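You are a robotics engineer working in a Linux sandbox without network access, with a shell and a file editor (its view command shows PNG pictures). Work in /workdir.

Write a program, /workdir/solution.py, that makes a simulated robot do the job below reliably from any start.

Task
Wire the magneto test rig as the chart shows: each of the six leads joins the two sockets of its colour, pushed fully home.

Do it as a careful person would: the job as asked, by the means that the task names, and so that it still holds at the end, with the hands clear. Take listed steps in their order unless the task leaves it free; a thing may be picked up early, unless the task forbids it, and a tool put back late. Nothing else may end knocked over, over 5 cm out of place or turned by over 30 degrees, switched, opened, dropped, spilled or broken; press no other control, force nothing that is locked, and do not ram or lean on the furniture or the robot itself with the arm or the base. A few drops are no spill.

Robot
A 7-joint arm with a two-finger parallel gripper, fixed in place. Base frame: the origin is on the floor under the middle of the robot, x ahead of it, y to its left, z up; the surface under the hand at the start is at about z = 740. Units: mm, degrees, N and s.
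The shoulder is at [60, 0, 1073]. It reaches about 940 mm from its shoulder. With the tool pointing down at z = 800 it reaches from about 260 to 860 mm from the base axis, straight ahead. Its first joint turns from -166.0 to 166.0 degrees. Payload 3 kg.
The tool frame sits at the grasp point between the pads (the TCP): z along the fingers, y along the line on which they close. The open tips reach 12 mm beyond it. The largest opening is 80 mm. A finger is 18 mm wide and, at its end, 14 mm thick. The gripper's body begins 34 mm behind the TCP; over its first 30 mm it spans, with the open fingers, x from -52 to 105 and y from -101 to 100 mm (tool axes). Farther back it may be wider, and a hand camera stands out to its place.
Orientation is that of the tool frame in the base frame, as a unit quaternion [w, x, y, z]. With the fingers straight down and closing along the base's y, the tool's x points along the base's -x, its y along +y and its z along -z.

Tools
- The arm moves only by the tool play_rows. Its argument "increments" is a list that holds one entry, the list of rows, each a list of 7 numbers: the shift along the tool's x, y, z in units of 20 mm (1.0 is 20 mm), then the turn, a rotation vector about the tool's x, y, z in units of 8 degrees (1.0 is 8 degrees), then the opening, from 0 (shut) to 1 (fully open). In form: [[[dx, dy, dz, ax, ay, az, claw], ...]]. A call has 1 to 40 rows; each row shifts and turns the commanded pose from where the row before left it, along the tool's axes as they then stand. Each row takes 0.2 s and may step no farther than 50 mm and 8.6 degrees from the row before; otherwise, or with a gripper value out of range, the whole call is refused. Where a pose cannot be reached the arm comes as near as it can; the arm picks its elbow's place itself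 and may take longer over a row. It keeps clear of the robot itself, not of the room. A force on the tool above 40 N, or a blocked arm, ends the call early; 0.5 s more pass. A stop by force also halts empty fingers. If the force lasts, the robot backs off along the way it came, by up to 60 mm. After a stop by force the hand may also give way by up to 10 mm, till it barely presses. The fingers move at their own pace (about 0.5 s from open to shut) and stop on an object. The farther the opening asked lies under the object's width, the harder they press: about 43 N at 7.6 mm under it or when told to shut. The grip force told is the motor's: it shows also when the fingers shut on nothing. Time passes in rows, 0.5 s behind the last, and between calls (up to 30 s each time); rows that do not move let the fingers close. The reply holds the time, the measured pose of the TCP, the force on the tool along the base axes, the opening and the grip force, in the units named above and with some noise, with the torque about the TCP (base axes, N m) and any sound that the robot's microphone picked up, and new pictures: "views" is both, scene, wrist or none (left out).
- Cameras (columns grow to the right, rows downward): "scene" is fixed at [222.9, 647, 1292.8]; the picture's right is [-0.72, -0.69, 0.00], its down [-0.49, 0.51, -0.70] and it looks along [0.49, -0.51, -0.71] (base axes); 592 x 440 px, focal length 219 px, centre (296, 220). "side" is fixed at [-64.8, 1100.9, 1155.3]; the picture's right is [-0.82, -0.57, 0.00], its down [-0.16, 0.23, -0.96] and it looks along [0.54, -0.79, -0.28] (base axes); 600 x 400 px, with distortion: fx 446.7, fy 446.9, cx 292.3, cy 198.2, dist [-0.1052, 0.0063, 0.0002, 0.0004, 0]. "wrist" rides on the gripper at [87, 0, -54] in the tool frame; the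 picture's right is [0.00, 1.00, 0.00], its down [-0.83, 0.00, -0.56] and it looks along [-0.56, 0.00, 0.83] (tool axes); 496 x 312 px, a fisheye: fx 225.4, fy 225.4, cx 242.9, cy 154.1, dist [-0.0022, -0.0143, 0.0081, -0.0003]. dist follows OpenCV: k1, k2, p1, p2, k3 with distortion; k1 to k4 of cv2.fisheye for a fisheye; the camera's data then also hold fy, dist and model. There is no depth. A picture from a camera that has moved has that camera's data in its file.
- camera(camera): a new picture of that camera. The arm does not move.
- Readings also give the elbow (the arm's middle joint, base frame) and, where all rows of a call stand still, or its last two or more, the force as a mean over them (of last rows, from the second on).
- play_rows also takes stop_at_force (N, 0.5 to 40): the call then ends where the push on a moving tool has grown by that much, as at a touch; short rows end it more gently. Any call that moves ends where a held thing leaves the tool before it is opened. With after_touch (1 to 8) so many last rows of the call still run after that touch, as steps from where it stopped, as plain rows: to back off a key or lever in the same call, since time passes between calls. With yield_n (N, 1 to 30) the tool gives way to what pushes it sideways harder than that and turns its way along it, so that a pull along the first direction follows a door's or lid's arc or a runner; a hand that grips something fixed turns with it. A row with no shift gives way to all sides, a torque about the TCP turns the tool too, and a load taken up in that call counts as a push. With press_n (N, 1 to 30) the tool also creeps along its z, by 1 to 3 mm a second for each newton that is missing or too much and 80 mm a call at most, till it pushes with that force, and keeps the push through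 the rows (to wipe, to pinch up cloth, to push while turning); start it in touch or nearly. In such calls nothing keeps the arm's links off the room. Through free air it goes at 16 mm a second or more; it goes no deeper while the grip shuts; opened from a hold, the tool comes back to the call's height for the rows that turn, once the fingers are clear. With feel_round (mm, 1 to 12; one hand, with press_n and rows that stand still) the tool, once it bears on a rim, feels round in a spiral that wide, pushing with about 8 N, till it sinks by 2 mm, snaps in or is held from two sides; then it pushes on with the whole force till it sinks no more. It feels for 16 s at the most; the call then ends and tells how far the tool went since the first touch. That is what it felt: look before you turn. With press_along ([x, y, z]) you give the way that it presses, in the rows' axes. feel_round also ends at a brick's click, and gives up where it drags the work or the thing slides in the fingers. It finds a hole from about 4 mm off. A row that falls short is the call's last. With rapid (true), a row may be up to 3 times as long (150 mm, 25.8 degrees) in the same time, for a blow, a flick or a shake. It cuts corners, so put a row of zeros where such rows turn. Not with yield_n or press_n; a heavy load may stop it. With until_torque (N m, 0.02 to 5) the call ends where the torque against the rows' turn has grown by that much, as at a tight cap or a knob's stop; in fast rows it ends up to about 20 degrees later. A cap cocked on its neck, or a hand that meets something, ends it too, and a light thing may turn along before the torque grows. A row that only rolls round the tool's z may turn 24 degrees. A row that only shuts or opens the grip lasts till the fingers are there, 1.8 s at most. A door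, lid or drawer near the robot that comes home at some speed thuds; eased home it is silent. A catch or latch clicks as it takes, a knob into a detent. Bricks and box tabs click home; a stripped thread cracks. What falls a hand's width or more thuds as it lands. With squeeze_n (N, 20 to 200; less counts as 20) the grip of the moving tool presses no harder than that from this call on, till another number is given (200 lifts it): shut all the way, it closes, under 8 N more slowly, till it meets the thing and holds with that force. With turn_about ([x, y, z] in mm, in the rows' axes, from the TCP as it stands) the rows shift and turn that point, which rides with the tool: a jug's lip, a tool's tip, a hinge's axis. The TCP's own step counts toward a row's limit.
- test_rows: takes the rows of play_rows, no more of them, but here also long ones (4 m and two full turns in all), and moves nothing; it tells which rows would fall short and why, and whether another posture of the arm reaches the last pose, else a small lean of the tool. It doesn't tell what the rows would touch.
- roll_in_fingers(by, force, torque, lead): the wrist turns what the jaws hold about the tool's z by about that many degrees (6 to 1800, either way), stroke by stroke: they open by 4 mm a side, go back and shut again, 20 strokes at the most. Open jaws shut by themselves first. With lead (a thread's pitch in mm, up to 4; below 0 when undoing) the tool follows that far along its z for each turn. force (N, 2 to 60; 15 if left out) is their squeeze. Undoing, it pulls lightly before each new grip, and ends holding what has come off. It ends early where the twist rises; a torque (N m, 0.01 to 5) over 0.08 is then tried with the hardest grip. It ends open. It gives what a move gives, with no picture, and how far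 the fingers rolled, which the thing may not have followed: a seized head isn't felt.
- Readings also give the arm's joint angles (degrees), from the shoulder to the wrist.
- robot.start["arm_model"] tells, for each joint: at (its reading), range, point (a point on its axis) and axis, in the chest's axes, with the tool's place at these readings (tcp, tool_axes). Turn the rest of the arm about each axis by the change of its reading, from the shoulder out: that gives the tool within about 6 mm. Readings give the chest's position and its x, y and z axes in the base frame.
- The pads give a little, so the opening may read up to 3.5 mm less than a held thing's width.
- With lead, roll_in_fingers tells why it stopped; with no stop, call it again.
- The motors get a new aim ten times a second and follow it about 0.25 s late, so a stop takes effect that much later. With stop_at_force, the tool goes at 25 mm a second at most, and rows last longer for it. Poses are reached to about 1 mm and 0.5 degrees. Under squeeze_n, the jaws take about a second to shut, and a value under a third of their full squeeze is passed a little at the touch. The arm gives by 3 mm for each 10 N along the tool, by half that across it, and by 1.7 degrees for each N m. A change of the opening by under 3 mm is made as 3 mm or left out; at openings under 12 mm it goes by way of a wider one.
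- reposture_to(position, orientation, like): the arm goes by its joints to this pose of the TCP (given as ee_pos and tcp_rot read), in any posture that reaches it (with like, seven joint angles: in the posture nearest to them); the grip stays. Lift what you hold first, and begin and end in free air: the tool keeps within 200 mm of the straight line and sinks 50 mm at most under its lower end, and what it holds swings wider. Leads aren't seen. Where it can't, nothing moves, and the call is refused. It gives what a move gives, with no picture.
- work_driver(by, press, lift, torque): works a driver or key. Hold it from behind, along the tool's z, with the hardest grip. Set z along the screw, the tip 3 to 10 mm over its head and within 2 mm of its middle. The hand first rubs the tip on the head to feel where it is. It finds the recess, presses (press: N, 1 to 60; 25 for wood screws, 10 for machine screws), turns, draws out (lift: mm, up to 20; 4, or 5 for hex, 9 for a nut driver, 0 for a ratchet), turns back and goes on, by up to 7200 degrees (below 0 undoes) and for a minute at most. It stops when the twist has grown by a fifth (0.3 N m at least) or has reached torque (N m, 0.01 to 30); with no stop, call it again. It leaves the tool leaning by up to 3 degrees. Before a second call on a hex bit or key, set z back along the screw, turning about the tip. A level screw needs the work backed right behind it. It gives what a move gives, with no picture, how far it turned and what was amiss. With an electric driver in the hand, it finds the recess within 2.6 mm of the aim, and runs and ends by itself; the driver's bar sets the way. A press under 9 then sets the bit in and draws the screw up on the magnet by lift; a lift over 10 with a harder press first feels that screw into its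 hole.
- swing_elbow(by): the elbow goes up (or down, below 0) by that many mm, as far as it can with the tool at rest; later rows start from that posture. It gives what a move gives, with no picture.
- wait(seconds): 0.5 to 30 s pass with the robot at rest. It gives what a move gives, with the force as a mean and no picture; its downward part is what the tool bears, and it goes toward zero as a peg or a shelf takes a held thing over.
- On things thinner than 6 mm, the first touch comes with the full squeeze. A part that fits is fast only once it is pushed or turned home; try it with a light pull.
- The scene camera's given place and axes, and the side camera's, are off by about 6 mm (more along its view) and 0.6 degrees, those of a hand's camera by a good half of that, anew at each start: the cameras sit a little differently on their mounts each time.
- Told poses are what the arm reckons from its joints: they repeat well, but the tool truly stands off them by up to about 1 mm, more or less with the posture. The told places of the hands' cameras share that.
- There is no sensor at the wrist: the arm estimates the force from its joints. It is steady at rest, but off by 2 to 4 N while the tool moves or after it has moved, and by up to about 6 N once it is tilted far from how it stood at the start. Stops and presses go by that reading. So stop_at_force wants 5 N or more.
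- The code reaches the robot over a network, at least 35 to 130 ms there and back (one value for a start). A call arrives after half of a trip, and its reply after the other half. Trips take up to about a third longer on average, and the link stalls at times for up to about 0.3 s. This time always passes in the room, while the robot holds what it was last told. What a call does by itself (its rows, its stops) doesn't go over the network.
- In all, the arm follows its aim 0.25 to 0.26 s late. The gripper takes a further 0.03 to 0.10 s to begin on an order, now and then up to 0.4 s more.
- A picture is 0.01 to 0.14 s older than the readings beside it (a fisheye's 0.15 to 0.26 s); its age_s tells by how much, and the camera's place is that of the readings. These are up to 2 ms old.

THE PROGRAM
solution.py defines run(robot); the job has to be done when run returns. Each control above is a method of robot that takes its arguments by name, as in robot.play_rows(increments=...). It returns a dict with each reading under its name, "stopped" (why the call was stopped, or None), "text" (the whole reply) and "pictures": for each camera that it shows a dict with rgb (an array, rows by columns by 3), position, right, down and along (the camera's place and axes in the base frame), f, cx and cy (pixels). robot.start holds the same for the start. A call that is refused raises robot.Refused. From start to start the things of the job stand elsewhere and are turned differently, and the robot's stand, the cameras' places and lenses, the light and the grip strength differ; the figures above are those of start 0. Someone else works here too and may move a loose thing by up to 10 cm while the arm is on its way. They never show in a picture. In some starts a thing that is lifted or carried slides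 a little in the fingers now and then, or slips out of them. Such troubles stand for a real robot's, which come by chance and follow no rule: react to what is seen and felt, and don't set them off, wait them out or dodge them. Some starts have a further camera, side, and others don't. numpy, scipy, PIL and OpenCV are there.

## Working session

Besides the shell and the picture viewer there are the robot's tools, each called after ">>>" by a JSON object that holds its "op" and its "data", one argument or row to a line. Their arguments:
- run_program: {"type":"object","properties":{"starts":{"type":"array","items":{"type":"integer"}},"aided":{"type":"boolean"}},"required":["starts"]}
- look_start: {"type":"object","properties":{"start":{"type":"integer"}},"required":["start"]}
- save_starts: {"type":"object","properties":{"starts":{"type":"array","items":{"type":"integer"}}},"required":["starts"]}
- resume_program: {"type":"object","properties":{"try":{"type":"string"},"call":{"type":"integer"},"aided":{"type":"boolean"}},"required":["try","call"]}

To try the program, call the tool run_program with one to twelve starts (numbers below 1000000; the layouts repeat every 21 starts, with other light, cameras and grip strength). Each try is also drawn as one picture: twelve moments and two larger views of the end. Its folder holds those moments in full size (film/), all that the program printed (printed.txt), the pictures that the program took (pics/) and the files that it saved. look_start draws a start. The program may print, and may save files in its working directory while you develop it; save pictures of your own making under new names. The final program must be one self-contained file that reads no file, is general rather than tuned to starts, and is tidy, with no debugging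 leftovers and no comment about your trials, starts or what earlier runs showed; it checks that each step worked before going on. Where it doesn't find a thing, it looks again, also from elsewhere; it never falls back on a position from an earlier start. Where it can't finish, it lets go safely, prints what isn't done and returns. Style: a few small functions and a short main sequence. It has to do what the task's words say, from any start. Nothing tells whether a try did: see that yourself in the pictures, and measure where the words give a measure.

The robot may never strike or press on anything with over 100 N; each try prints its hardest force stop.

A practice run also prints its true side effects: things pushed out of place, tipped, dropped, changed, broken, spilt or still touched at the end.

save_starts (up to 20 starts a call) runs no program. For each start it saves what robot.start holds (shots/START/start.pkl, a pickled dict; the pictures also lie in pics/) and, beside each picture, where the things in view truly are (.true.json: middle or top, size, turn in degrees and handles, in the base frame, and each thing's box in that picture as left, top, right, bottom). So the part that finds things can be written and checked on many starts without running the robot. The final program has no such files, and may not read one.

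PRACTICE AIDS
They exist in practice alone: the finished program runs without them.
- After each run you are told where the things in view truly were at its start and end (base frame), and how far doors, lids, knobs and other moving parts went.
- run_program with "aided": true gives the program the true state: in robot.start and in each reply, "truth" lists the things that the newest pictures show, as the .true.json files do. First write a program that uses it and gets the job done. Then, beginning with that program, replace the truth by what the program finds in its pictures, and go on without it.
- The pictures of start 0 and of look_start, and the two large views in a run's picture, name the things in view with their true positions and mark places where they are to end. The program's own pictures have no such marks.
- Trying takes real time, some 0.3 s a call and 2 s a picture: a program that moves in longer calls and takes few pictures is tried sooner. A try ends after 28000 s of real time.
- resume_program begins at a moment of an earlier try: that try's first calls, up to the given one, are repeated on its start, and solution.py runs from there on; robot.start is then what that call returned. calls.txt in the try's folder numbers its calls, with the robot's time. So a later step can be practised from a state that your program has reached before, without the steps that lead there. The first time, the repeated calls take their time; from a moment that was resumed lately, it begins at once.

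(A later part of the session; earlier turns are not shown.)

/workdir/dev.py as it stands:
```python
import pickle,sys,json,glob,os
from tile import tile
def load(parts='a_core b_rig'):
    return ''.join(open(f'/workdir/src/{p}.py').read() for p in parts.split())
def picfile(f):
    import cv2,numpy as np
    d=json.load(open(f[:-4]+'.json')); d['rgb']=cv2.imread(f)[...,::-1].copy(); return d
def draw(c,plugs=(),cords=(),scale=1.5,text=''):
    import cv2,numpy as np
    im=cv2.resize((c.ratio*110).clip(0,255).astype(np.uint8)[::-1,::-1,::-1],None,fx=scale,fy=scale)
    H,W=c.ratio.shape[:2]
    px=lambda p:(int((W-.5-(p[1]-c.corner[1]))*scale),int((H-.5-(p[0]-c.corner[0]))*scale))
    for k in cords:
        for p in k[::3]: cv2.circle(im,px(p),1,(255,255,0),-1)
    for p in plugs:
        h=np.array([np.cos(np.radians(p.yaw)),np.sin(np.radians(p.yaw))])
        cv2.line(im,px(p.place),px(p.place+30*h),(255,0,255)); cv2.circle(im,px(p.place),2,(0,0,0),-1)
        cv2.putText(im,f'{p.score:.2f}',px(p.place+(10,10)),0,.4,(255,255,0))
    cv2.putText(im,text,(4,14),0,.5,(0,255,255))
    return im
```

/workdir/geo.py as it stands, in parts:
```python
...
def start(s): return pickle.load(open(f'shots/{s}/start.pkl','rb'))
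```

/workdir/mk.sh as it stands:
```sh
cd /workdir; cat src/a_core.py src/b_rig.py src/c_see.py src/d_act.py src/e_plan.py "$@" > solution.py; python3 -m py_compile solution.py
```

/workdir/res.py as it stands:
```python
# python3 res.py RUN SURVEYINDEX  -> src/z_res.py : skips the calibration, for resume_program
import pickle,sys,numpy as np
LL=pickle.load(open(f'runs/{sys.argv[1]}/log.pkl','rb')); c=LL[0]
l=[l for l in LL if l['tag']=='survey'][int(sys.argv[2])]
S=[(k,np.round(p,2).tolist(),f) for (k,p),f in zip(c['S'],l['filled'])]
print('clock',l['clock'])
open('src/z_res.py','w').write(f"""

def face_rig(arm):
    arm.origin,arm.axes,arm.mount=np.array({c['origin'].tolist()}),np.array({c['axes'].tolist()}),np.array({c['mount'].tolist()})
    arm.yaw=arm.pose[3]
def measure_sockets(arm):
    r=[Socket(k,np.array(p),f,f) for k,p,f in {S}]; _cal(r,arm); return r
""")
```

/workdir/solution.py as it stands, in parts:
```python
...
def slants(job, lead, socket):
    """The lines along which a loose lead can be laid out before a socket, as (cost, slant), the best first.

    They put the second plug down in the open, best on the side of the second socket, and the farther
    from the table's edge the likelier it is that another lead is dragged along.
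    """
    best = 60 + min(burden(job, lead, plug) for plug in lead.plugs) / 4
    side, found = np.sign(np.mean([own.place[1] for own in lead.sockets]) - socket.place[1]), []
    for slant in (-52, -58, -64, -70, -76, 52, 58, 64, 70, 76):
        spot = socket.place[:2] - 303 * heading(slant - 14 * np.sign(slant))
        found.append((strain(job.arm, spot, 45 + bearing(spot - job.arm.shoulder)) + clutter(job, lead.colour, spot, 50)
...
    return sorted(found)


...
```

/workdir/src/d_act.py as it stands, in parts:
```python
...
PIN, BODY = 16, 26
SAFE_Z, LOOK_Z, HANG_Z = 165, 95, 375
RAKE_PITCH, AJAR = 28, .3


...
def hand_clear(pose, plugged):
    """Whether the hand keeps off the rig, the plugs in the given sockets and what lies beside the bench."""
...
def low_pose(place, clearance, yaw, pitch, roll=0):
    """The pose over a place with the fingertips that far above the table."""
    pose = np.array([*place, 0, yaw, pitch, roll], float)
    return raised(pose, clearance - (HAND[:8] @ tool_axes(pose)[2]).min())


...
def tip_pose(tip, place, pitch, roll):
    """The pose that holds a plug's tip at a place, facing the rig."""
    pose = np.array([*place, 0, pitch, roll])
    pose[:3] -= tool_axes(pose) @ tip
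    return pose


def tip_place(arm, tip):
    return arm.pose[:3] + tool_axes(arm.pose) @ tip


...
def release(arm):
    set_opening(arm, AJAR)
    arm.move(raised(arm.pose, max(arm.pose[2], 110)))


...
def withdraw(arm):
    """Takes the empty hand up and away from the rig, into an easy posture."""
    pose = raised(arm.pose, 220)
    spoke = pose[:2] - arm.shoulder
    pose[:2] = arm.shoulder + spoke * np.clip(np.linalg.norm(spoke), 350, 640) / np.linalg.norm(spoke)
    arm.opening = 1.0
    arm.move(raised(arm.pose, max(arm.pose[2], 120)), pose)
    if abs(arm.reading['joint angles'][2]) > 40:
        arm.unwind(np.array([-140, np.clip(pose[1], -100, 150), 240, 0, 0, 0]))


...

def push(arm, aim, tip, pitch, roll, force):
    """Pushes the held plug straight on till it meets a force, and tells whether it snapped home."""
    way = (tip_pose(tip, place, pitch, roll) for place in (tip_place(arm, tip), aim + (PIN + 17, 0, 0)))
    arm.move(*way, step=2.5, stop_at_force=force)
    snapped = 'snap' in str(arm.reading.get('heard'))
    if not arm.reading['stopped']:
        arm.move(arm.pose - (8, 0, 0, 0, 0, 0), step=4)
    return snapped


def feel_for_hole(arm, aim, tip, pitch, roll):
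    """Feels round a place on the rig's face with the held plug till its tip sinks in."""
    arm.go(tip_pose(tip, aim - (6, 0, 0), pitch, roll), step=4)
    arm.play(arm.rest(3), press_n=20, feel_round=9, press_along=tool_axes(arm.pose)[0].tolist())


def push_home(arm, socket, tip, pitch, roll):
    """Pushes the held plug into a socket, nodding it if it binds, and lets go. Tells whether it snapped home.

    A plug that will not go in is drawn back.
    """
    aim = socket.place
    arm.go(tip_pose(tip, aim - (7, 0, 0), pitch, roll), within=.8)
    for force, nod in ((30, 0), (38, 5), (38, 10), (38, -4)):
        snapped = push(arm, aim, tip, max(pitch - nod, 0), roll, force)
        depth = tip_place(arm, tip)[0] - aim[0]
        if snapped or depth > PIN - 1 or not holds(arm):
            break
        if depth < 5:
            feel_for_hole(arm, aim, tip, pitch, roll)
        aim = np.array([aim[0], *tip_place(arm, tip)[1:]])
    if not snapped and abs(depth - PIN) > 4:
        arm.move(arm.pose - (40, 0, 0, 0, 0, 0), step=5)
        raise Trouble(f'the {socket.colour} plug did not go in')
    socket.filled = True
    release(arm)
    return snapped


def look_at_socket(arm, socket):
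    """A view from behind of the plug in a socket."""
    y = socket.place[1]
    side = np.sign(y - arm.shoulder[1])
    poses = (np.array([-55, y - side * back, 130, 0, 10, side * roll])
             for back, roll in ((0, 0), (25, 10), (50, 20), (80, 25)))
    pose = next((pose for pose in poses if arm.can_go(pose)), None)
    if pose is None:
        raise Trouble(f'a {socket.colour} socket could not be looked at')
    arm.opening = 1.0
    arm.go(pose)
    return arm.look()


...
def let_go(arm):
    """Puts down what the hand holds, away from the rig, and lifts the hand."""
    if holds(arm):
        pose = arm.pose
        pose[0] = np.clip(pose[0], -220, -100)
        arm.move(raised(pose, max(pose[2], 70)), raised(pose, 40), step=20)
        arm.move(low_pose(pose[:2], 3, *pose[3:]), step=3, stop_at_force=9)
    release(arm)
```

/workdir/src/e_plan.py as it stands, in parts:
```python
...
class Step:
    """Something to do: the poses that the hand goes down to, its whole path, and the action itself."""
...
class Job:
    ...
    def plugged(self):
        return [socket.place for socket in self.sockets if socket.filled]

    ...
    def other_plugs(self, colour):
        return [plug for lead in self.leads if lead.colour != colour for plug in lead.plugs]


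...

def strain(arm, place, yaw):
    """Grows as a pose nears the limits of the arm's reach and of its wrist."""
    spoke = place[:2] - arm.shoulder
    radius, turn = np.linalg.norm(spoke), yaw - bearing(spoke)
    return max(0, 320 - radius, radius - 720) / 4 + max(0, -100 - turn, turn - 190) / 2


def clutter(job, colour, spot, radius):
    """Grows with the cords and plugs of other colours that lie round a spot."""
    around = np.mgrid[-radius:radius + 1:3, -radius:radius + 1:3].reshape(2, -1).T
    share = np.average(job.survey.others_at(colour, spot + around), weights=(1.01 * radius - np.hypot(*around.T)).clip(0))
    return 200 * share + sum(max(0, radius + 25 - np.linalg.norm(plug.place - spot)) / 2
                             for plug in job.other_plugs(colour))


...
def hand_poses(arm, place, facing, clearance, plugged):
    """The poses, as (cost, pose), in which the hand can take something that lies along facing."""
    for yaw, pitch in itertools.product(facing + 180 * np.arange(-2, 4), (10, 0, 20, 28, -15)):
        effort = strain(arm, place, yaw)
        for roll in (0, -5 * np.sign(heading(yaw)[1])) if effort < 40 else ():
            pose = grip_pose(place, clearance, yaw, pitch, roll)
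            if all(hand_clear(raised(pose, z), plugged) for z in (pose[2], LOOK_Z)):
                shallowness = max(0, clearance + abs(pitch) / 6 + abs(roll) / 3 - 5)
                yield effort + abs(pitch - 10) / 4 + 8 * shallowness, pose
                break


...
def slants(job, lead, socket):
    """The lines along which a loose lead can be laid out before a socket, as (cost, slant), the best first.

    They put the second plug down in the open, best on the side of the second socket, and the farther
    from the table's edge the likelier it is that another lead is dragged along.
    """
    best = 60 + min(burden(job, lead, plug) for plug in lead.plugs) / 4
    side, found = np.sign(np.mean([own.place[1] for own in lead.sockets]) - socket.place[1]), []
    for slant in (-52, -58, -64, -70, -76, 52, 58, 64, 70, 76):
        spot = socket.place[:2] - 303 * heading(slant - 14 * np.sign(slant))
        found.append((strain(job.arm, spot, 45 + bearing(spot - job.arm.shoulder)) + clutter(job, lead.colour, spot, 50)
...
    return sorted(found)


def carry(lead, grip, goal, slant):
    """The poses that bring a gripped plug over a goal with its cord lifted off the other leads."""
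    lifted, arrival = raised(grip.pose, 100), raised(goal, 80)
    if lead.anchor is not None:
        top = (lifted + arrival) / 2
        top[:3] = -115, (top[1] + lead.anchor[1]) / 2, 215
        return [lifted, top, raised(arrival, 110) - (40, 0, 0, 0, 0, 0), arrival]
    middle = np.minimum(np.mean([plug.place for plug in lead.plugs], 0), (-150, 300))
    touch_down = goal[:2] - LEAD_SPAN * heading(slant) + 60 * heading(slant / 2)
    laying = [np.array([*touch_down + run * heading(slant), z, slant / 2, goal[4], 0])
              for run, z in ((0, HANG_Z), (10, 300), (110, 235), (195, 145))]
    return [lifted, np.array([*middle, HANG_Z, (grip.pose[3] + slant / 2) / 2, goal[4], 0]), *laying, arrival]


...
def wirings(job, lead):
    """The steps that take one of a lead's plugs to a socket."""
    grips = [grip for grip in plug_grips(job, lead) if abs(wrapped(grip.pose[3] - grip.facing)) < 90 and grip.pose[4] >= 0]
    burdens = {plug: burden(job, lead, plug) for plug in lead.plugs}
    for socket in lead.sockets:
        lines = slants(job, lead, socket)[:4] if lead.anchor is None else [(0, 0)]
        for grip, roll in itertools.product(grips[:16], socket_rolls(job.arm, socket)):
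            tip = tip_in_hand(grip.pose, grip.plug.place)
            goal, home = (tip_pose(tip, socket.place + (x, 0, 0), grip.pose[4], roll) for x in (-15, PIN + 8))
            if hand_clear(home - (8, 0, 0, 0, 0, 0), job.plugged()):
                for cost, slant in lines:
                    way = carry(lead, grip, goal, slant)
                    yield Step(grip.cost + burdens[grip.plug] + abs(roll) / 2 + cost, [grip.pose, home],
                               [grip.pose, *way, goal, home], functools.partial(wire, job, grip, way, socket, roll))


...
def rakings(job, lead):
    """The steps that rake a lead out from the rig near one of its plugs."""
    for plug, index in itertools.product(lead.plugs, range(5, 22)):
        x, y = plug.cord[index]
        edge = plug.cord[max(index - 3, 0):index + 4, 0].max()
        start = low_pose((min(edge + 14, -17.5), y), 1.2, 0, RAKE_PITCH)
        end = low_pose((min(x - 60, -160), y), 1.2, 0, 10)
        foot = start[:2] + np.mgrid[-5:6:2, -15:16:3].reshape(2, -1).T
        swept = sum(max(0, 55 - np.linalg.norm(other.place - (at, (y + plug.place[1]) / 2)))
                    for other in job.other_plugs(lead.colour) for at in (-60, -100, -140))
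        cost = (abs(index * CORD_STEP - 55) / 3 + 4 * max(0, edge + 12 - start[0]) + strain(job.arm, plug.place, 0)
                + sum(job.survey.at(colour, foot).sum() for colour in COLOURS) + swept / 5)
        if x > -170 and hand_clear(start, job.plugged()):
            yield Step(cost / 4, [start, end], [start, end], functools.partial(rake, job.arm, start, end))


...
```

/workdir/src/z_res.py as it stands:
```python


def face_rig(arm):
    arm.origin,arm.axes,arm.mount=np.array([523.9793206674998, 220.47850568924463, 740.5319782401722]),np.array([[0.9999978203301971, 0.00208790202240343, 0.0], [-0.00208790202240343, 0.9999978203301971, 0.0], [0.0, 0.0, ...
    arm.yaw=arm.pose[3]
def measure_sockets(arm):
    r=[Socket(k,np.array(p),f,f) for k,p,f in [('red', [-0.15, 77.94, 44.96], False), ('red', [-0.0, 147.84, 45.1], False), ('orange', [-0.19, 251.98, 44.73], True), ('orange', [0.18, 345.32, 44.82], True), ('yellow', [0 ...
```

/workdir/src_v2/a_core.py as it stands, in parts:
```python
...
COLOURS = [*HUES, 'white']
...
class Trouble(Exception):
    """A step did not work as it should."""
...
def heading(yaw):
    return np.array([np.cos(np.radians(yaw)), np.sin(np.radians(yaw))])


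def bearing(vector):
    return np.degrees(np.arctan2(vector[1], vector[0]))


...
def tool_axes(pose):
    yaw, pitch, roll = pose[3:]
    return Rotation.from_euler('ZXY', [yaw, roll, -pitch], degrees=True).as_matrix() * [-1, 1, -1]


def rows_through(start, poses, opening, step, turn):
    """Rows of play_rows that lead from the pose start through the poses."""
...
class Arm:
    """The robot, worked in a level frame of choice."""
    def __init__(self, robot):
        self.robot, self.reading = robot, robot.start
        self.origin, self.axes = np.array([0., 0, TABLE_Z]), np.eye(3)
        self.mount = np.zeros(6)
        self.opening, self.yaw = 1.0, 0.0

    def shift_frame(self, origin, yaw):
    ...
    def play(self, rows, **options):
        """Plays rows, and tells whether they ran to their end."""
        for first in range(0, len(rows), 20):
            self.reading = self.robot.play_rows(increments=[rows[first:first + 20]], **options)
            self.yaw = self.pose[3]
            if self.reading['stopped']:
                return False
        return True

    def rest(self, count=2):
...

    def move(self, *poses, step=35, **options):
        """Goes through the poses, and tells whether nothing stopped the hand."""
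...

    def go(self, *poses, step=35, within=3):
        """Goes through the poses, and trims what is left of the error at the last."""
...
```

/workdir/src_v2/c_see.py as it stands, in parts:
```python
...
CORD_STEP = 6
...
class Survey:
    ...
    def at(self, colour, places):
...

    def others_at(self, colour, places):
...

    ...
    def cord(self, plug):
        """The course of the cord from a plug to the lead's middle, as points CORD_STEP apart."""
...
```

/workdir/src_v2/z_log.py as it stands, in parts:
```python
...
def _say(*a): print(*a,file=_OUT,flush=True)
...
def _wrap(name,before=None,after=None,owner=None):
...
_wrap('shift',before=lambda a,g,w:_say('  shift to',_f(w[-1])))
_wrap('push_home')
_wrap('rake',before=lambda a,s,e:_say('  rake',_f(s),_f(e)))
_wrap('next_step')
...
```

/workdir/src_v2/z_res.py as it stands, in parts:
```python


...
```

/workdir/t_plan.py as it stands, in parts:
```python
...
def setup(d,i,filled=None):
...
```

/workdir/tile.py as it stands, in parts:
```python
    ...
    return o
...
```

View /workdir/v/a.png

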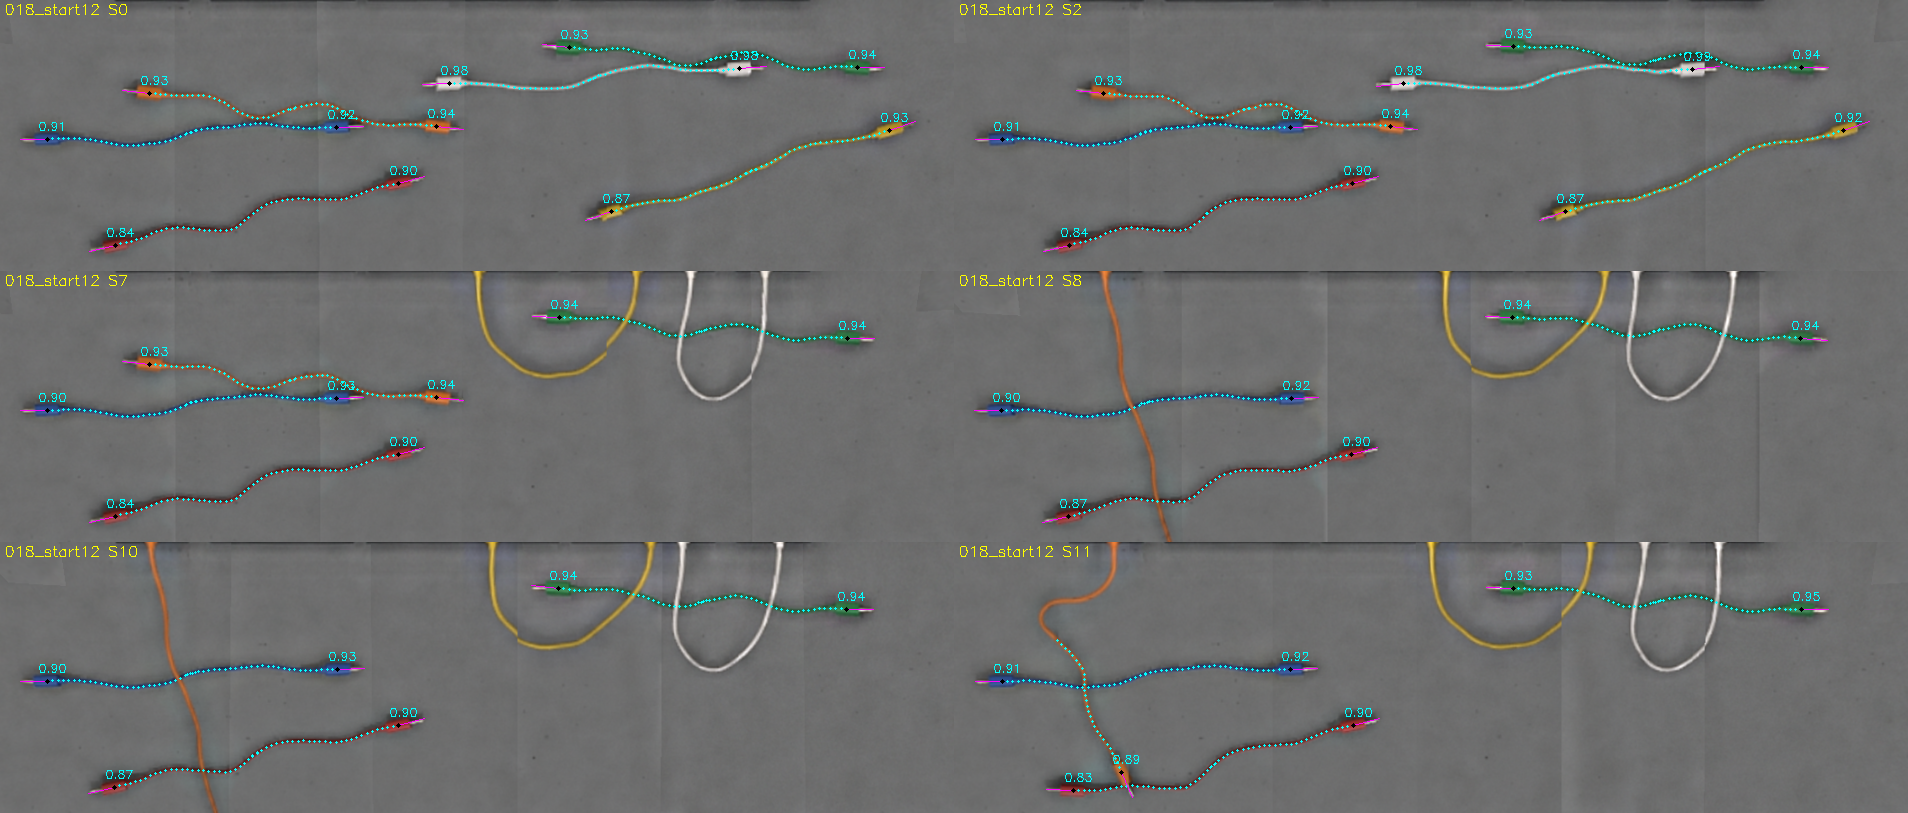

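```bash
cd /workdir && cat > land.py <<'EOF'
import re,glob,sys,numpy as np
rows=[]
for d in sorted(sum((glob.glob(f'runs/{p}_start*') for p in sys.argv[1:]),[])):
    t=open(d+'/trace.txt').read()
    parts=re.split(r'(?=S\d+ t=)',t)
    for a,b in zip(parts[1:],parts[2:]):
        m=re.search(r'wire (\w+) (-?\d+) roll \S+ slant (-?\d+)\n  pick \w+ \[(-?\d+) (-?\d+) \d+ (-?\d+) (\d+)',a)
        if not m or 'snap' not in a: continue
        c,y,s=m.group(1),float(m.group(2)),float(m.group(3))
        k=re.search(r' '+c[0]+r'\((-?\d+),(-?\d+),(-?\d+)\)',b.split('\n')[0])
        x2,y2,yaw=map(float,k.groups())
        sg=np.sign(s); v=np.array([-x2,(y-y2)*sg])
        rows.append((abs(s),np.degrees(np.arctan2(v[1],v[0])),np.linalg.norm(v),(yaw*sg)%360-180,d[5:],c,y,s,float(m.group(6)),m.group(7)))
for s in (52,58,64,70,76):
    R=[r for r in rows if r[0]==s]
    if not R: continue
    a=np.array([r[1:4] for r in R]); med=np.median(a,0)
    print(s,len(R),'median dir/dist/yaw',med.round(),'q10/90',np.percentile(a[:,0],[10,90]).round(),np.percentile(a[:,1],[10,90]).round())
    for r in R:
        if abs(r[1]-med[0])>9 or abs(r[2]-med[1])>30: print('     ',np.round(r[1:4]),r[4:])
EOF
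python3 land.py 016 018
```

```text
52 8 median dir/dist/yaw [ 41. 310.  62.] q10/90 [28. 44.] [302. 314.]
      [ 13. 311.  23.] ('018_start12', 'orange', 345.0, 52.0, 84.0, '10')
58 62 median dir/dist/yaw [ 47. 300.  72.] q10/90 [43. 52.] [292. 308.]
      [ 32. 317.  48.] ('016_start0', 'red', 78.0, -58.0, 80.0, '10')
      [ 53. 267. 104.] ('016_start11', 'blue', 26.0, -58.0, 132.0, '10')
      [ 36. 310.  60.] ('016_start2', 'blue', 200.0, 58.0, -67.0, '10')
      [ 38. 314.  56.] ('018_start1', 'blue', 26.0, -58.0, -60.0, '10')
      [ 37. 312.  52.] ('018_start5', 'orange', 345.0, 58.0, 96.0, '20')
      [ 57. 287.  88.] ('018_start9', 'white', -344.0, -58.0, -96.0, '0')
64 22 median dir/dist/yaw [ 51. 295.  80.] q10/90 [47. 55.] [290. 303.]
      [ 35. 316.  52.] ('016_start15', 'yellow', -200.0, -64.0, 88.0, '10')
70 12 median dir/dist/yaw [ 58. 288.  88.] q10/90 [55. 63.] [281. 295.]
      [ 69. 294.  88.] ('018_start10', 'blue', 200.0, 70.0, 116.0, '10')
76 4 median dir/dist/yaw [ 62. 278.  98.] q10/90 [60. 64.] [274. 281.]
```

```bash
cd /workdir && awk '$1<96' runs/018_start13/calls.txt | awk '{printf "%s:%s ", $1, substr($4,1,4)}' | sed 's/\([0-9]*:test \)\{4,\}/... /g'; python3 res.py 018_start13 0; cat > src/z_exp.py <<'EOF'

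def run(robot):
    arm=Arm(robot); face_rig(arm)
    print(arm.pose.round(),arm.reading['joint angles'])
    for pose in ([-137,-400,210,0,-20,0],[-137,80,210,0,-20,0]):
        rows = rows_through(arm.pose, [pose], 1.0, 150, 40)
        print(robot.test_rows(increments=[rows])['text'][:600])
    print([ (j['range']) for j in robot.start['arm_model']['joints']] if 'arm_model' in robot.start and 'joints' in robot.start['arm_model'] else str(robot.start.get('arm_model'))[:900])
EOF
sh mk.sh src/z_log.py src/z_res.py src/z_exp.py
```

```text
1:test 2:play 3:came 4:test 5:play 6:came 7:test 8:play 9:came 10:test 11:play 12:came 13:test 14:play 15:came 16:test 17:play 18:came 19:test 20:play 21:came 22:test 23:play 24:came 25:test 26:play 27:came 28:play ... 59:play 60:play 61:play ... 92:play 93:play 94:play 95:repo clock 66.0
```

>>> {"op": "resume_program", "data": {
  "try": "018_start13",
  "call": 28
}}

```text
start 13: the program ran to its end; ended at 33 s after 2 calls; force stops 0; side effects: none; picture: runs/025_start13/film.png
truly, at the start (base frame, mm): orange lead middle [502.0, 480.0, 742.0]; orange plug middle [470.0, 641.0, 746.0], turned 34.0 degrees; orange plug middle [535.0, 318.0, 746.0], turned 46.0 degrees; blue lead middle [450.0, 471.0, 742.0]; blue plug middle [412.0, 631.0, 746.0], turned 176.0 degrees; blue plug middle [487.0, 310.0, 746.0], turned 178.0 degrees; red lead middle [300.0, 486.0, 742.0]; red plug middle [290.0, 650.0, 746.0], turned 21.0 degrees; red plug middle [309.0, 321.0, 746.0], turned 29.0 degrees; yellow lead middle [355.0, 46.0, 742.0]; yellow plug middle [363.0, 211.0, 746.0], turned 162.0 degrees; yellow plug middle [345.0, -118.0, 746.0], turned 163.0 degrees; green lead middle [389.0, 57.0, 742.0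]; green plug middle [393.0, 222.0, 746.0], turned 30.0 degrees; green plug middle [384.0, -108.0, 746.0], turned 24.0 degrees; white lead middle [439.0, 52.0, 742.0]
truly, at the end (base frame, mm): orange lead middle [502.0, 480.0, 742.0]; orange plug middle [470.0, 641.0, 746.0], turned 34.0 degrees; orange plug middle [535.0, 318.0, 746.0], turned 46.0 degrees; blue lead middle [450.0, 471.0, 742.0]; blue plug middle [412.0, 631.0, 746.0], turned 176.0 degrees; blue plug middle [487.0, 310.0, 746.0], turned 178.0 degrees; red lead middle [300.0, 486.0, 742.0]; red plug middle [290.0, 650.0, 746.0], turned 21.0 degrees; red plug middle [309.0, 321.0, 746.0], turned 29.0 degrees; yellow lead middle [355.0, 46.0, 742.0]; yellow plug middle [363.0, 211.0, 746.0], turned 162.0 degrees; yellow plug middle [345.0, -118.0, 746.0], turned 163.0 degrees; green lead middle [389.0, 57.0, 742.0]; green plug middle [393.0, 222.0, 746.0], turned 30.0 degrees; green plug middle [384.0, -108.0, 746.0], turned 24.0 degrees; white lead middle [439.0, 52.0, 742.0]
[-107. -320.  148.  -25.   16.  -20.] [45.5, 25.4, -39.9, 125.6, 163.3, -32.6, -135.2]
would fall short: row 1, 2, 3 (row 1: joint 5, 6 at its end (1 is at the shoulder); short by 32.0 mm and 13.0 degrees; another posture of the arm reaches the last pose)
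would fall short: row 1, 2, 3 (row 1: joint 5, 6 at its end (1 is at the shoulder); short by 130.0 mm and 13.0 degrees; another posture of the arm reaches the last pose)
{'at': [44.39, -19.29, 0.53, 136.37, 0.21, 62.94, 44.8], 'range': [[-164.0, 164.0], [-99.0, 99.0], [-164.0, 164.0], [6.0, 174.0], [-164.0, 164.0], [-33.0, 179.0], [-209.0, 119.0]], 'point': [[60.0, 0.0, 0.0], [60.0, 0.0, 0.0], [-14.6, -73.0, 298.3], [40.5, -18.0, 325.5], [309.6, 249.6, 224.2], [309.6, 249.6, 224.2], [372.0, 311.6, 117.1]], 'axis': [[0.0, 0.0, 1.0], [-0.6996, 0.7146, 0.0], [-0.236, -0.2311, 0.9439], [-0.7058, 0.7084, -0.0031], [0.6318, 0.6274, -0.4552], [-0.7046, 0.7096, 0.0002], [-0.0004, -0.0001, -1.0]], 'slides': [False, False, False, False, False, False, False], 'tcp': [371.9, 311.6, 17.1], 'tool_axes': [[-1.0, 0.0001, 0.0004], [0.0001, 1.0, -0.0001], [-0.0004, -0.0001, -1.0]]}
```

```bash
cd /workdir && cat > t_par.py <<'EOF'
from dev import *
import re
exec(load('a_core b_rig c_see d_act'))
R=[]
for d in sorted(sum((glob.glob(f'runs/{p}_start*') for p in sys.argv[1:]),[])):
    L=pickle.load(open(d+'/log.pkl','rb')); parts=re.split(r'(?=S\d+ t=)',open(d+'/trace.txt').read())[1:]
    n=-1;C={};H={};SV={}
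    for l in L:
        if l['tag']=='survey': n+=1; SV[n]=l
        if l['tag']=='close': C[n]=l
        if l['tag']=='held': H[n]=l
    for n,a in enumerate(parts):
        m=re.search(r'wire (\w+) (-?\d+) .*\n  pick \w+ \[([-\d ]+)\].*\n +\[([-\d ]+)\] (snap)?',a)
        if not m or n not in H: continue
        g=np.array(m.group(3).split(),float); e=np.array(m.group(4).split(),float); pose,place=C[n]['r']
        cams=np.array([v[1] for v in SV[n]['views']]); cam=cams[np.linalg.norm(cams[:,:2]-place,axis=1).argmin()]
        off=(place-cam[:2])@heading(g[3])/cam[2]
        R.append(((pose-g)[:2]@heading(g[3]),off,(e[:3]+tool_axes(e)@H[n]['tip'])[0],bool(m.group(5)),d[5:],n,m.group(1)))
A=np.array([r[:4] for r in R],float); ok=A[:,3]>0
k=np.polyfit(A[ok,1],A[ok,0],1); res=A[:,0]-np.polyval(k,A[:,1])
print(len(R),'fit',k.round(2),'res sd',res[ok].std().round(2),'snap depth',np.percentile(A[ok,2],[0,5,50,95,100]).round(1),'corr',np.corrcoef(res[ok],A[ok,2])[0,1].round(2))
for r,x in zip(R,res):
    if abs(x)>2.2 or not r[3]: print(f'{x:5.1f} depth {r[2]:5.1f}',r[3:])
EOF
python3 t_par.py 016 018
```

```text
220 fit [-3.3   1.17] res sd 1.0 snap depth [14.5 15.4 16.7 18.7 22.1] corr 0.19
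  1.4 depth  14.9 (False, '016_start0', 2, 'yellow')
 -0.5 depth   0.8 (False, '016_start0', 7, 'green')
  3.2 depth   5.5 (False, '016_start11', 10, 'white')
 -2.3 depth  15.4 (True, '016_start15', 8, 'white')
  0.6 depth  11.4 (False, '016_start16', 11, 'orange')
  2.6 depth  15.9 (True, '018_start1', 2, 'red')
 -0.5 depth   1.0 (False, '018_start1', 5, 'white')
 -0.4 depth  14.4 (False, '018_start1', 6, 'white')
  1.2 depth   2.0 (False, '018_start10', 1, 'green')
  0.1 depth  14.8 (False, '018_start10', 4, 'white')
  2.7 depth   7.6 (False, '018_start10', 5, 'white')
  3.2 depth  18.6 (True, '018_start10', 8, 'white')
  2.7 depth  17.9 (True, '018_start10', 9, 'yellow')
  2.6 depth  18.9 (True, '018_start10', 10, 'yellow')
  2.2 depth  17.9 (True, '018_start10', 12, 'red')
  2.5 depth  18.1 (True, '018_start10', 13, 'blue')
  1.4 depth   7.0 (False, '018_start10', 18, 'blue')
  4.3 depth  11.5 (False, '018_start10', 21, 'blue')
 -2.8 depth  17.7 (True, '018_start12', 6, 'yellow')
  3.3 depth  17.8 (True, '018_start4', 4, 'white')
  0.4 depth  11.8 (False, '018_start6', 7, 'blue')
  0.4 depth  12.3 (False, '018_start8', 6, 'yellow')
  0.2 depth  -0.5 (False, '018_start9', 11, 'orange')
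```

```bash
cd /workdir && python3 - <<'EOF'
import re
def sub(path, old, new):
    s = open(path).read()
    assert s.count(old) == 1, (path, old, s.count(old))
    open(path, 'w').write(s.replace(old, new))
def between(path, a, b, new):
    s = open(path).read()
    i, j = s.index(a), s.index(b)
    open(path, 'w').write(s[:i] + new + s[j:])

sub('src/a_core.py', "        self.opening, self.yaw = 1.0, 0.0\n", "        self.opening, self.yaw, self.snapped = 1.0, 0.0, False\n")
sub('src/a_core.py', "            self.yaw = self.pose[3]\n            if self.reading['stopped']:", "            self.yaw = self.pose[3]\n            self.snapped |= 'snap' in str(self.reading.get('heard'))\n            if self.reading['stopped']:")

between('src/d_act.py', 'def push(arm', 'def look_at_socket', '''def push(arm, aim, tip, pitch, roll, force):
    """Pushes the held plug on towards a place on the rig's face till it meets a force."""
    way = (tip_pose(tip, place, pitch, roll) for place in (tip_place(arm, tip), aim + (PIN + 17, 0, 0)))
    if arm.move(*way, step=2.5, stop_at_force=force):
        arm.move(arm.pose - (8, 0, 0, 0, 0, 0), step=4)


def depth(arm, socket, tip):
    return tip_place(arm, tip)[0] - socket.place[0]


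def feel_for_hole(arm, socket, tip, pitch, roll):
    """Feels round a socket with the held plug, and then below and above it, till the tip sinks in."""
    for rise in (0, -7, 5):
        arm.move(arm.pose - (depth(arm, socket, tip) + 5, 0, 0, 0, 0, 0), step=4)
        arm.go(tip_pose(tip, socket.place + (-4, 0, rise), pitch, roll), step=4)
        arm.play(arm.rest(3), press_n=20, feel_round=9, press_along=tool_axes(arm.pose)[0].tolist())
        if depth(arm, socket, tip) > 3:
            return


def push_home(arm, socket, tip, pitch, roll):
    """Pushes the held plug into a socket, nodding it if it binds, and lets go. Tells whether it snapped home.

    A plug that will not go in is drawn back.
    """
    arm.go(tip_pose(tip, socket.place - (7, 0, 0), pitch, roll), within=.8)
    arm.snapped = False
    push(arm, socket.place, tip, pitch, roll, 30)
    if not arm.snapped and depth(arm, socket, tip) < 10:
        tip = tip - depth(arm, socket, tip) * tool_axes(arm.pose)[0]
        feel_for_hole(arm, socket, tip, pitch, roll)
    for nod in (5, -5, 10):
        if not arm.snapped and 3 < depth(arm, socket, tip) < PIN - 1:
            push(arm, np.array([socket.place[0], *tip_place(arm, tip)[1:]]), tip, max(pitch - nod, 0), roll, 38)
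    if not arm.snapped and not (abs(depth(arm, socket, tip) - PIN) < 5 and arm.gap > 9):
        arm.move(arm.pose - (40, 0, 0, 0, 0, 0), step=5)
        raise Trouble(f'the {socket.colour} plug did not go in')
    socket.filled = True
    release(arm)
    return arm.snapped


''')
sub('src/d_act.py', "    if abs(arm.reading['joint angles'][2]) > 40:\n", "    if abs(arm.reading['joint angles'][2]) > 40 or abs(arm.reading['joint angles'][4]) > 50:\n")
sub('src/d_act.py', "        pose[0] = np.clip(pose[0], -220, -100)\n", "        pose[0], pose[4] = np.clip(pose[0], -220, -100), min(pose[4], 10)\n")
sub('src/d_act.py', "RAKE_PITCH, AJAR = 28, .3\n", "AJAR = .3\n")

sub('src/e_plan.py', '''def strain(arm, place, yaw):
    """Grows as a pose nears the limits of the arm's reach and of its wrist."""
    spoke = place[:2] - arm.shoulder
    radius, turn = np.linalg.norm(spoke), yaw - bearing(spoke)
    return max(0, 320 - radius, radius - 720) / 4 + max(0, -100 - turn, turn - 190) / 2
''', '''def strain(arm, place, yaw, pitch=0):
    """Grows as a pose nears the limits of the arm's reach and of its wrist."""
    spoke = place[:2] - arm.shoulder
    turn = yaw - bearing(spoke)
    radius = np.linalg.norm(spoke) - 4 * pitch * heading(turn)[0]
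    return max(0, 320 - radius, radius - 720) / 4 + max(0, -100 - turn, turn - 190) / 2
''')
sub('src/e_plan.py', '''    """Grows with the cords and plugs of other colours that lie round a spot."""
    around = np.mgrid[-radius:radius + 1:3, -radius:radius + 1:3].reshape(2, -1).T
    share = np.average(job.survey.others_at(colour, spot + around), weights=(1.01 * radius - np.hypot(*around.T)).clip(0))
    return 200 * share + sum(max(0, radius + 25 - np.linalg.norm(plug.place - spot)) / 2
                             for plug in job.other_plugs(colour))
''', '''    """Grows with the cords and plugs of other colours that lie round a spot, most with leads that are wired."""
    around = np.mgrid[-radius:radius + 1:3, -radius:radius + 1:3].reshape(2, -1).T
    loose = [lead.colour for lead in job.leads]
    cords = sum(job.survey.at(name, spot + around) * (200 if name in loose else 800)
                for name in COLOURS if name != colour)
    plugs = sum(max(0, radius + 25 - np.linalg.norm(plug.place - spot)) / 2 for plug in job.other_plugs(colour))
    return np.average(cords, weights=(1.01 * radius - np.hypot(*around.T)).clip(0)) + plugs
''')
sub('src/e_plan.py', "        effort = strain(arm, place, yaw)\n", "        effort = strain(arm, place, yaw, pitch)\n")
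sub('src/e_plan.py', '''    for slant in (-52, -58, -64, -70, -76, 52, 58, 64, 70, 76):
        spot = socket.place[:2] - 303 * heading(slant - 14 * np.sign(slant))
        found.append((strain(job.arm, spot, 45 + bearing(spot - job.arm.shoulder)) + clutter(job, lead.colour, spot, 50)
                      + abs(abs(slant) - best) / 3 + 40 * (slant * side > 0) + max(0, abs(spot[1]) - 420), slant))
''', '''    for way, angle in itertools.product((-1, 1), range(56, 77, 5)):
        spot = socket.place[:2] - (370 - 1.2 * angle) * heading(way * (angle - 12))
        cost = strain(job.arm, spot, bearing(spot - job.arm.shoulder)) + clutter(job, lead.colour, spot, 54)
        found.append((cost + abs(angle - best) / 3 + 40 * (way == side) + max(0, abs(spot[1]) - 420), way * angle))
''')
sub('src/e_plan.py', '''        top = (lifted + arrival) / 2
        top[:3] = -115, (top[1] + lead.anchor[1]) / 2, 215
''', '''        between = (lifted + arrival) / 2
        top = np.array([-115, (between[1] + lead.anchor[1]) / 2, 215, between[3], 0, 0])
''')
sub('src/e_plan.py', '''    laying = [np.array([*touch_down + run * heading(slant), z, slant / 2, goal[4], 0])
              for run, z in ((0, HANG_Z), (10, 300), (110, 235), (195, 145))]
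    return [lifted, np.array([*middle, HANG_Z, (grip.pose[3] + slant / 2) / 2, goal[4], 0]), *laying, arrival]
''', '''    pitch = min(goal[4], 10)
    laying = [np.array([*touch_down + run * heading(slant), z, slant / 2, pitch, 0])
              for run, z in ((0, HANG_Z), (10, 300), (110, 235), (195, 145))]
    return [lifted, np.array([*middle, HANG_Z, (grip.pose[3] + slant / 2) / 2, pitch, 0]), *laying, arrival]
''')
sub('src/e_plan.py', '''                for cost, slant in lines:
                    way = carry(lead, grip, goal, slant)
                    yield Step(grip.cost + burdens[grip.plug] + abs(roll) / 2 + cost, [grip.pose, home],
                               [grip.pose, *way, goal, home], functools.partial(wire, job, grip, way, socket, roll))
''', '''                effort = grip.cost + burdens[grip.plug] + abs(roll) / 2 + pitch_strain(job.arm, goal)
                for cost, slant in lines:
                    way = carry(lead, grip, goal, slant)
                    yield Step(effort + cost, [grip.pose, home], [grip.pose, *way, goal, home],
                               functools.partial(wire, job, grip, way, socket, roll))
'''.replace("pitch_strain(job.arm, goal)", "strain(job.arm, goal, 0, goal[4]) / 2"))
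sub('src/e_plan.py', '''        start = low_pose((min(edge + 14, -17.5), y), 1.2, 0, RAKE_PITCH)
''', '''        starts = (low_pose((min(edge + 14, -17.5), y), 1.2, 0, pitch) for pitch in (10, 20, 28))
        start = next((pose for pose in starts if hand_clear(pose + (3, 0, 0, 0, 0, 0) * (pose[4] < 28), job.plugged())), None)
'''.replace(" + (3, 0, 0, 0, 0, 0) * (pose[4] < 28)", ""))
EOF
grep -n "def rakings" -A18 src/e_plan.py
```

```text
265:def rakings(job, lead):
266-    """The steps that rake a lead out from the rig near one of its plugs."""
267-    for plug, index in itertools.product(lead.plugs, range(5, 22)):
268-        x, y = plug.cord[index]
269-        edge = plug.cord[max(index - 3, 0):index + 4, 0].max()
270-        starts = (low_pose((min(edge + 14, -17.5), y), 1.2, 0, pitch) for pitch in (10, 20, 28))
271-        start = next((pose for pose in starts if hand_clear(pose, job.plugged())), None)
272-        end = low_pose((min(x - 60, -160), y), 1.2, 0, 10)
273-        foot = start[:2] + np.mgrid[-5:6:2, -15:16:3].reshape(2, -1).T
274-        swept = sum(max(0, 55 - np.linalg.norm(other.place - (at, (y + plug.place[1]) / 2)))
275-                    for other in job.other_plugs(lead.colour) for at in (-60, -100, -140))
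276-        cost = (abs(index * CORD_STEP - 55) / 3 + 4 * max(0, edge + 12 - start[0]) + strain(job.arm, plug.place, 0)
277-                + sum(job.survey.at(colour, foot).sum() for colour in COLOURS) + swept / 5)
278-        if x > -170 and hand_clear(start, job.plugged()):
279-            yield Step(cost / 4, [start, end], [start, end], functools.partial(rake, job.arm, start, end))
280-
281-
282-def is_penned(job, lead, plugged):
283-    """Whether a lead lies too near the rig, with plugs in the given sockets, for a good grip."""
```

```bash
cd /workdir && cat > ed.py <<'EOF'
def sub(path, old, new):
    path='/workdir/src/'+path+'.py'
    s = open(path).read()
    assert s.count(old) == 1, (path, old, s.count(old))
    open(path, 'w').write(s.replace(old, new))
def between(path, a, b, new):
    path='/workdir/src/'+path+'.py'
    s = open(path).read()
    i = s.index(a); j = s.index(b, i+1) if b else len(s)
    open(path, 'w').write(s[:i] + new + s[j:])
EOF
python3 - <<'EOF'
from ed import *
between('e_plan','def rakings','def is_penned','''def rakings(job, lead):
    """The steps that rake a lead out from the rig near one of its plugs."""
    for plug, index, pitch in itertools.product(lead.plugs, range(5, 22), (12, 20, 28)):
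        x, y = plug.cord[index]
        edge = plug.cord[max(index - 3, 0):index + 4, 0].max()
        start = low_pose((min(edge + 15, -17.5), y), 1.2, 0, pitch)
        end = low_pose((min(x - 60, -160), y), 1.2, 0, 5)
        if x > -170 and hand_clear(start, job.plugged()):
            foot = start[:2] + np.mgrid[-5:10:2, -15:16:3].reshape(2, -1).T
            swept = sum(max(0, 55 - np.linalg.norm(other.place - (at, (y + plug.place[1]) / 2)))
                        for other in job.other_plugs(lead.colour) for at in (-60, -100, -140))
            cost = (abs(index * CORD_STEP - 55) / 3 + 4 * max(0, edge + 12 - start[0]) + swept / 5 + pitch / 10
                    + sum(job.survey.at(colour, foot).sum() for colour in COLOURS)
                    + strain(job.arm, plug.place, 0) + strain(job.arm, start, 0, pitch))
            yield Step(cost / 4, [start, end], [start, end], functools.partial(rake, job.arm, start, end))


''')
sub('z_log',"_wrap('push_home')","_wrap('push_home')\n_wrap('feel_for_hole',before=lambda a,s,t,p,r:_say('  feel',t.round(1)))")
EOF
sh mk.sh src/z_log.py && for a in "018_start12 0" "018_start12 7" "018_start10 4" "018_start10 13" "018_start1 0"; do echo "-- $a"; Q=1 python3 t_plan.py $a; done; python3 - <<'EOF'
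import sys; sys.argv=['x']
exec(open('/workdir/t_plan.py').read().split("if __name__")[0])
for d,i,c in (('018_start10',4,'white'),('018_start10',13,'blue'),('018_start12',7,'orange')):
    job=setup(d,i); lead=[l for l in job.leads if l.colour==c][0]
    for s in lead.sockets: print(c,round(s.place[1]),[(round(a),b) for a,b in slants(job,lead,s)[:6]])
EOF
```

```text
-- 018_start12 0
orange wirings 516 264 (23, [-106, 343, 15, 84, 10, 0], [-10, 345, 54, 0, 10, 0])
green wirings 508 24 (11, [-78, -433, 17, -92, 10, 5], [-10, -78, 57, 0, 10, 0])
blue wirings 519 100 (8, [-157, 455, 16, 92, 20, 0], [-12, 26, 55, 0, 20, 0])
white rakings 300 102 (0, [-64, -253, 15, 0, 12, 0], [-160, -253, 14, 0, 5, 0])
white wirings 380 0 []
white shiftings 400 929 (23, [-102, -67, 16, 86, 10, -5], [-131, -106, 16, 104, 10, -5])
1.2250378131866455
-- 018_start12 7
orange wirings 516 264 (24, [-106, 343, 15, 84, 10, 0], [-10, 345, 54, 0, 10, 0])
green wirings 508 16 (39, [-78, -422, 17, -92, 10, 5], [-10, -78, 57, 0, 10, 0])
blue wirings 519 100 (8, [-157, 455, 16, 92, 20, 0], [-12, 26, 55, 0, 20, 0])
0.9022800922393799
-- 018_start10 4
blue wirings 511 96 (53, [-160, 377, 16, 120, 0, 0], [-8, 26, 56, 0, 0, 0])
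white wirings 519 80 (15, [-130, -312, 15, -76, 10, 0], [-9, -344, 54, 0, 10, 0])
0.8773231506347656
-- 018_start10 13
blue wirings 511 96 (43, [-153, 379, 15, 116, 10, 0], [-10, 200, 54, 0, 10, 0])
0.2962820529937744
-- 018_start1 0
orange wirings 506 56 (69, [-69, 419, 17, 96, 10, -5], [-10, 345, 57, 0, 10, 0])
blue wirings 511 88 (21, [-105, 28, 17, 264, 10, 5], [-10, 26, 57, 0, 10, 0])
white wirings 517 128 (40, [-128, -325, 15, -84, 10, 0], [-10, -345, 54, 0, 10, 0])
1.0441365242004395
white -344 [(15, -61), (17, -66), (27, -56), (37, -71), (47, -76), (176, 56)]
white -252 [(44, 56), (44, -71), (45, -66), (45, -76), (51, -61), (56, 61)]
blue 26 [(3, -61), (5, -66), (5, -56), (30, -71), (48, 66), (51, 71)]
blue 200 [(3, 66), (3, 61), (5, 56), (24, 71), (45, -56), (48, -61)]
orange 252 [(45, 71), (48, 76), (50, 66), (62, 61), (70, -56), (75, 56)]
orange 345 [(22, 56), (25, 76), (37, 61), (42, 71), (47, 66), (215, -56)]
```

```bash
cd /workdir && python3 - <<'EOF'
from ed import *
sub('e_plan',"range(56, 77, 5)","range(58, 77, 4)")
sub('e_plan',"best = 60 + min(","best = 62 + min(")
sub('e_plan',"abs(angle - best) / 3","abs(angle - best) / 2")
EOF
sh mk.sh src/z_log.py && cp solution.py sol_026.py
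```

```text
(no output)
```

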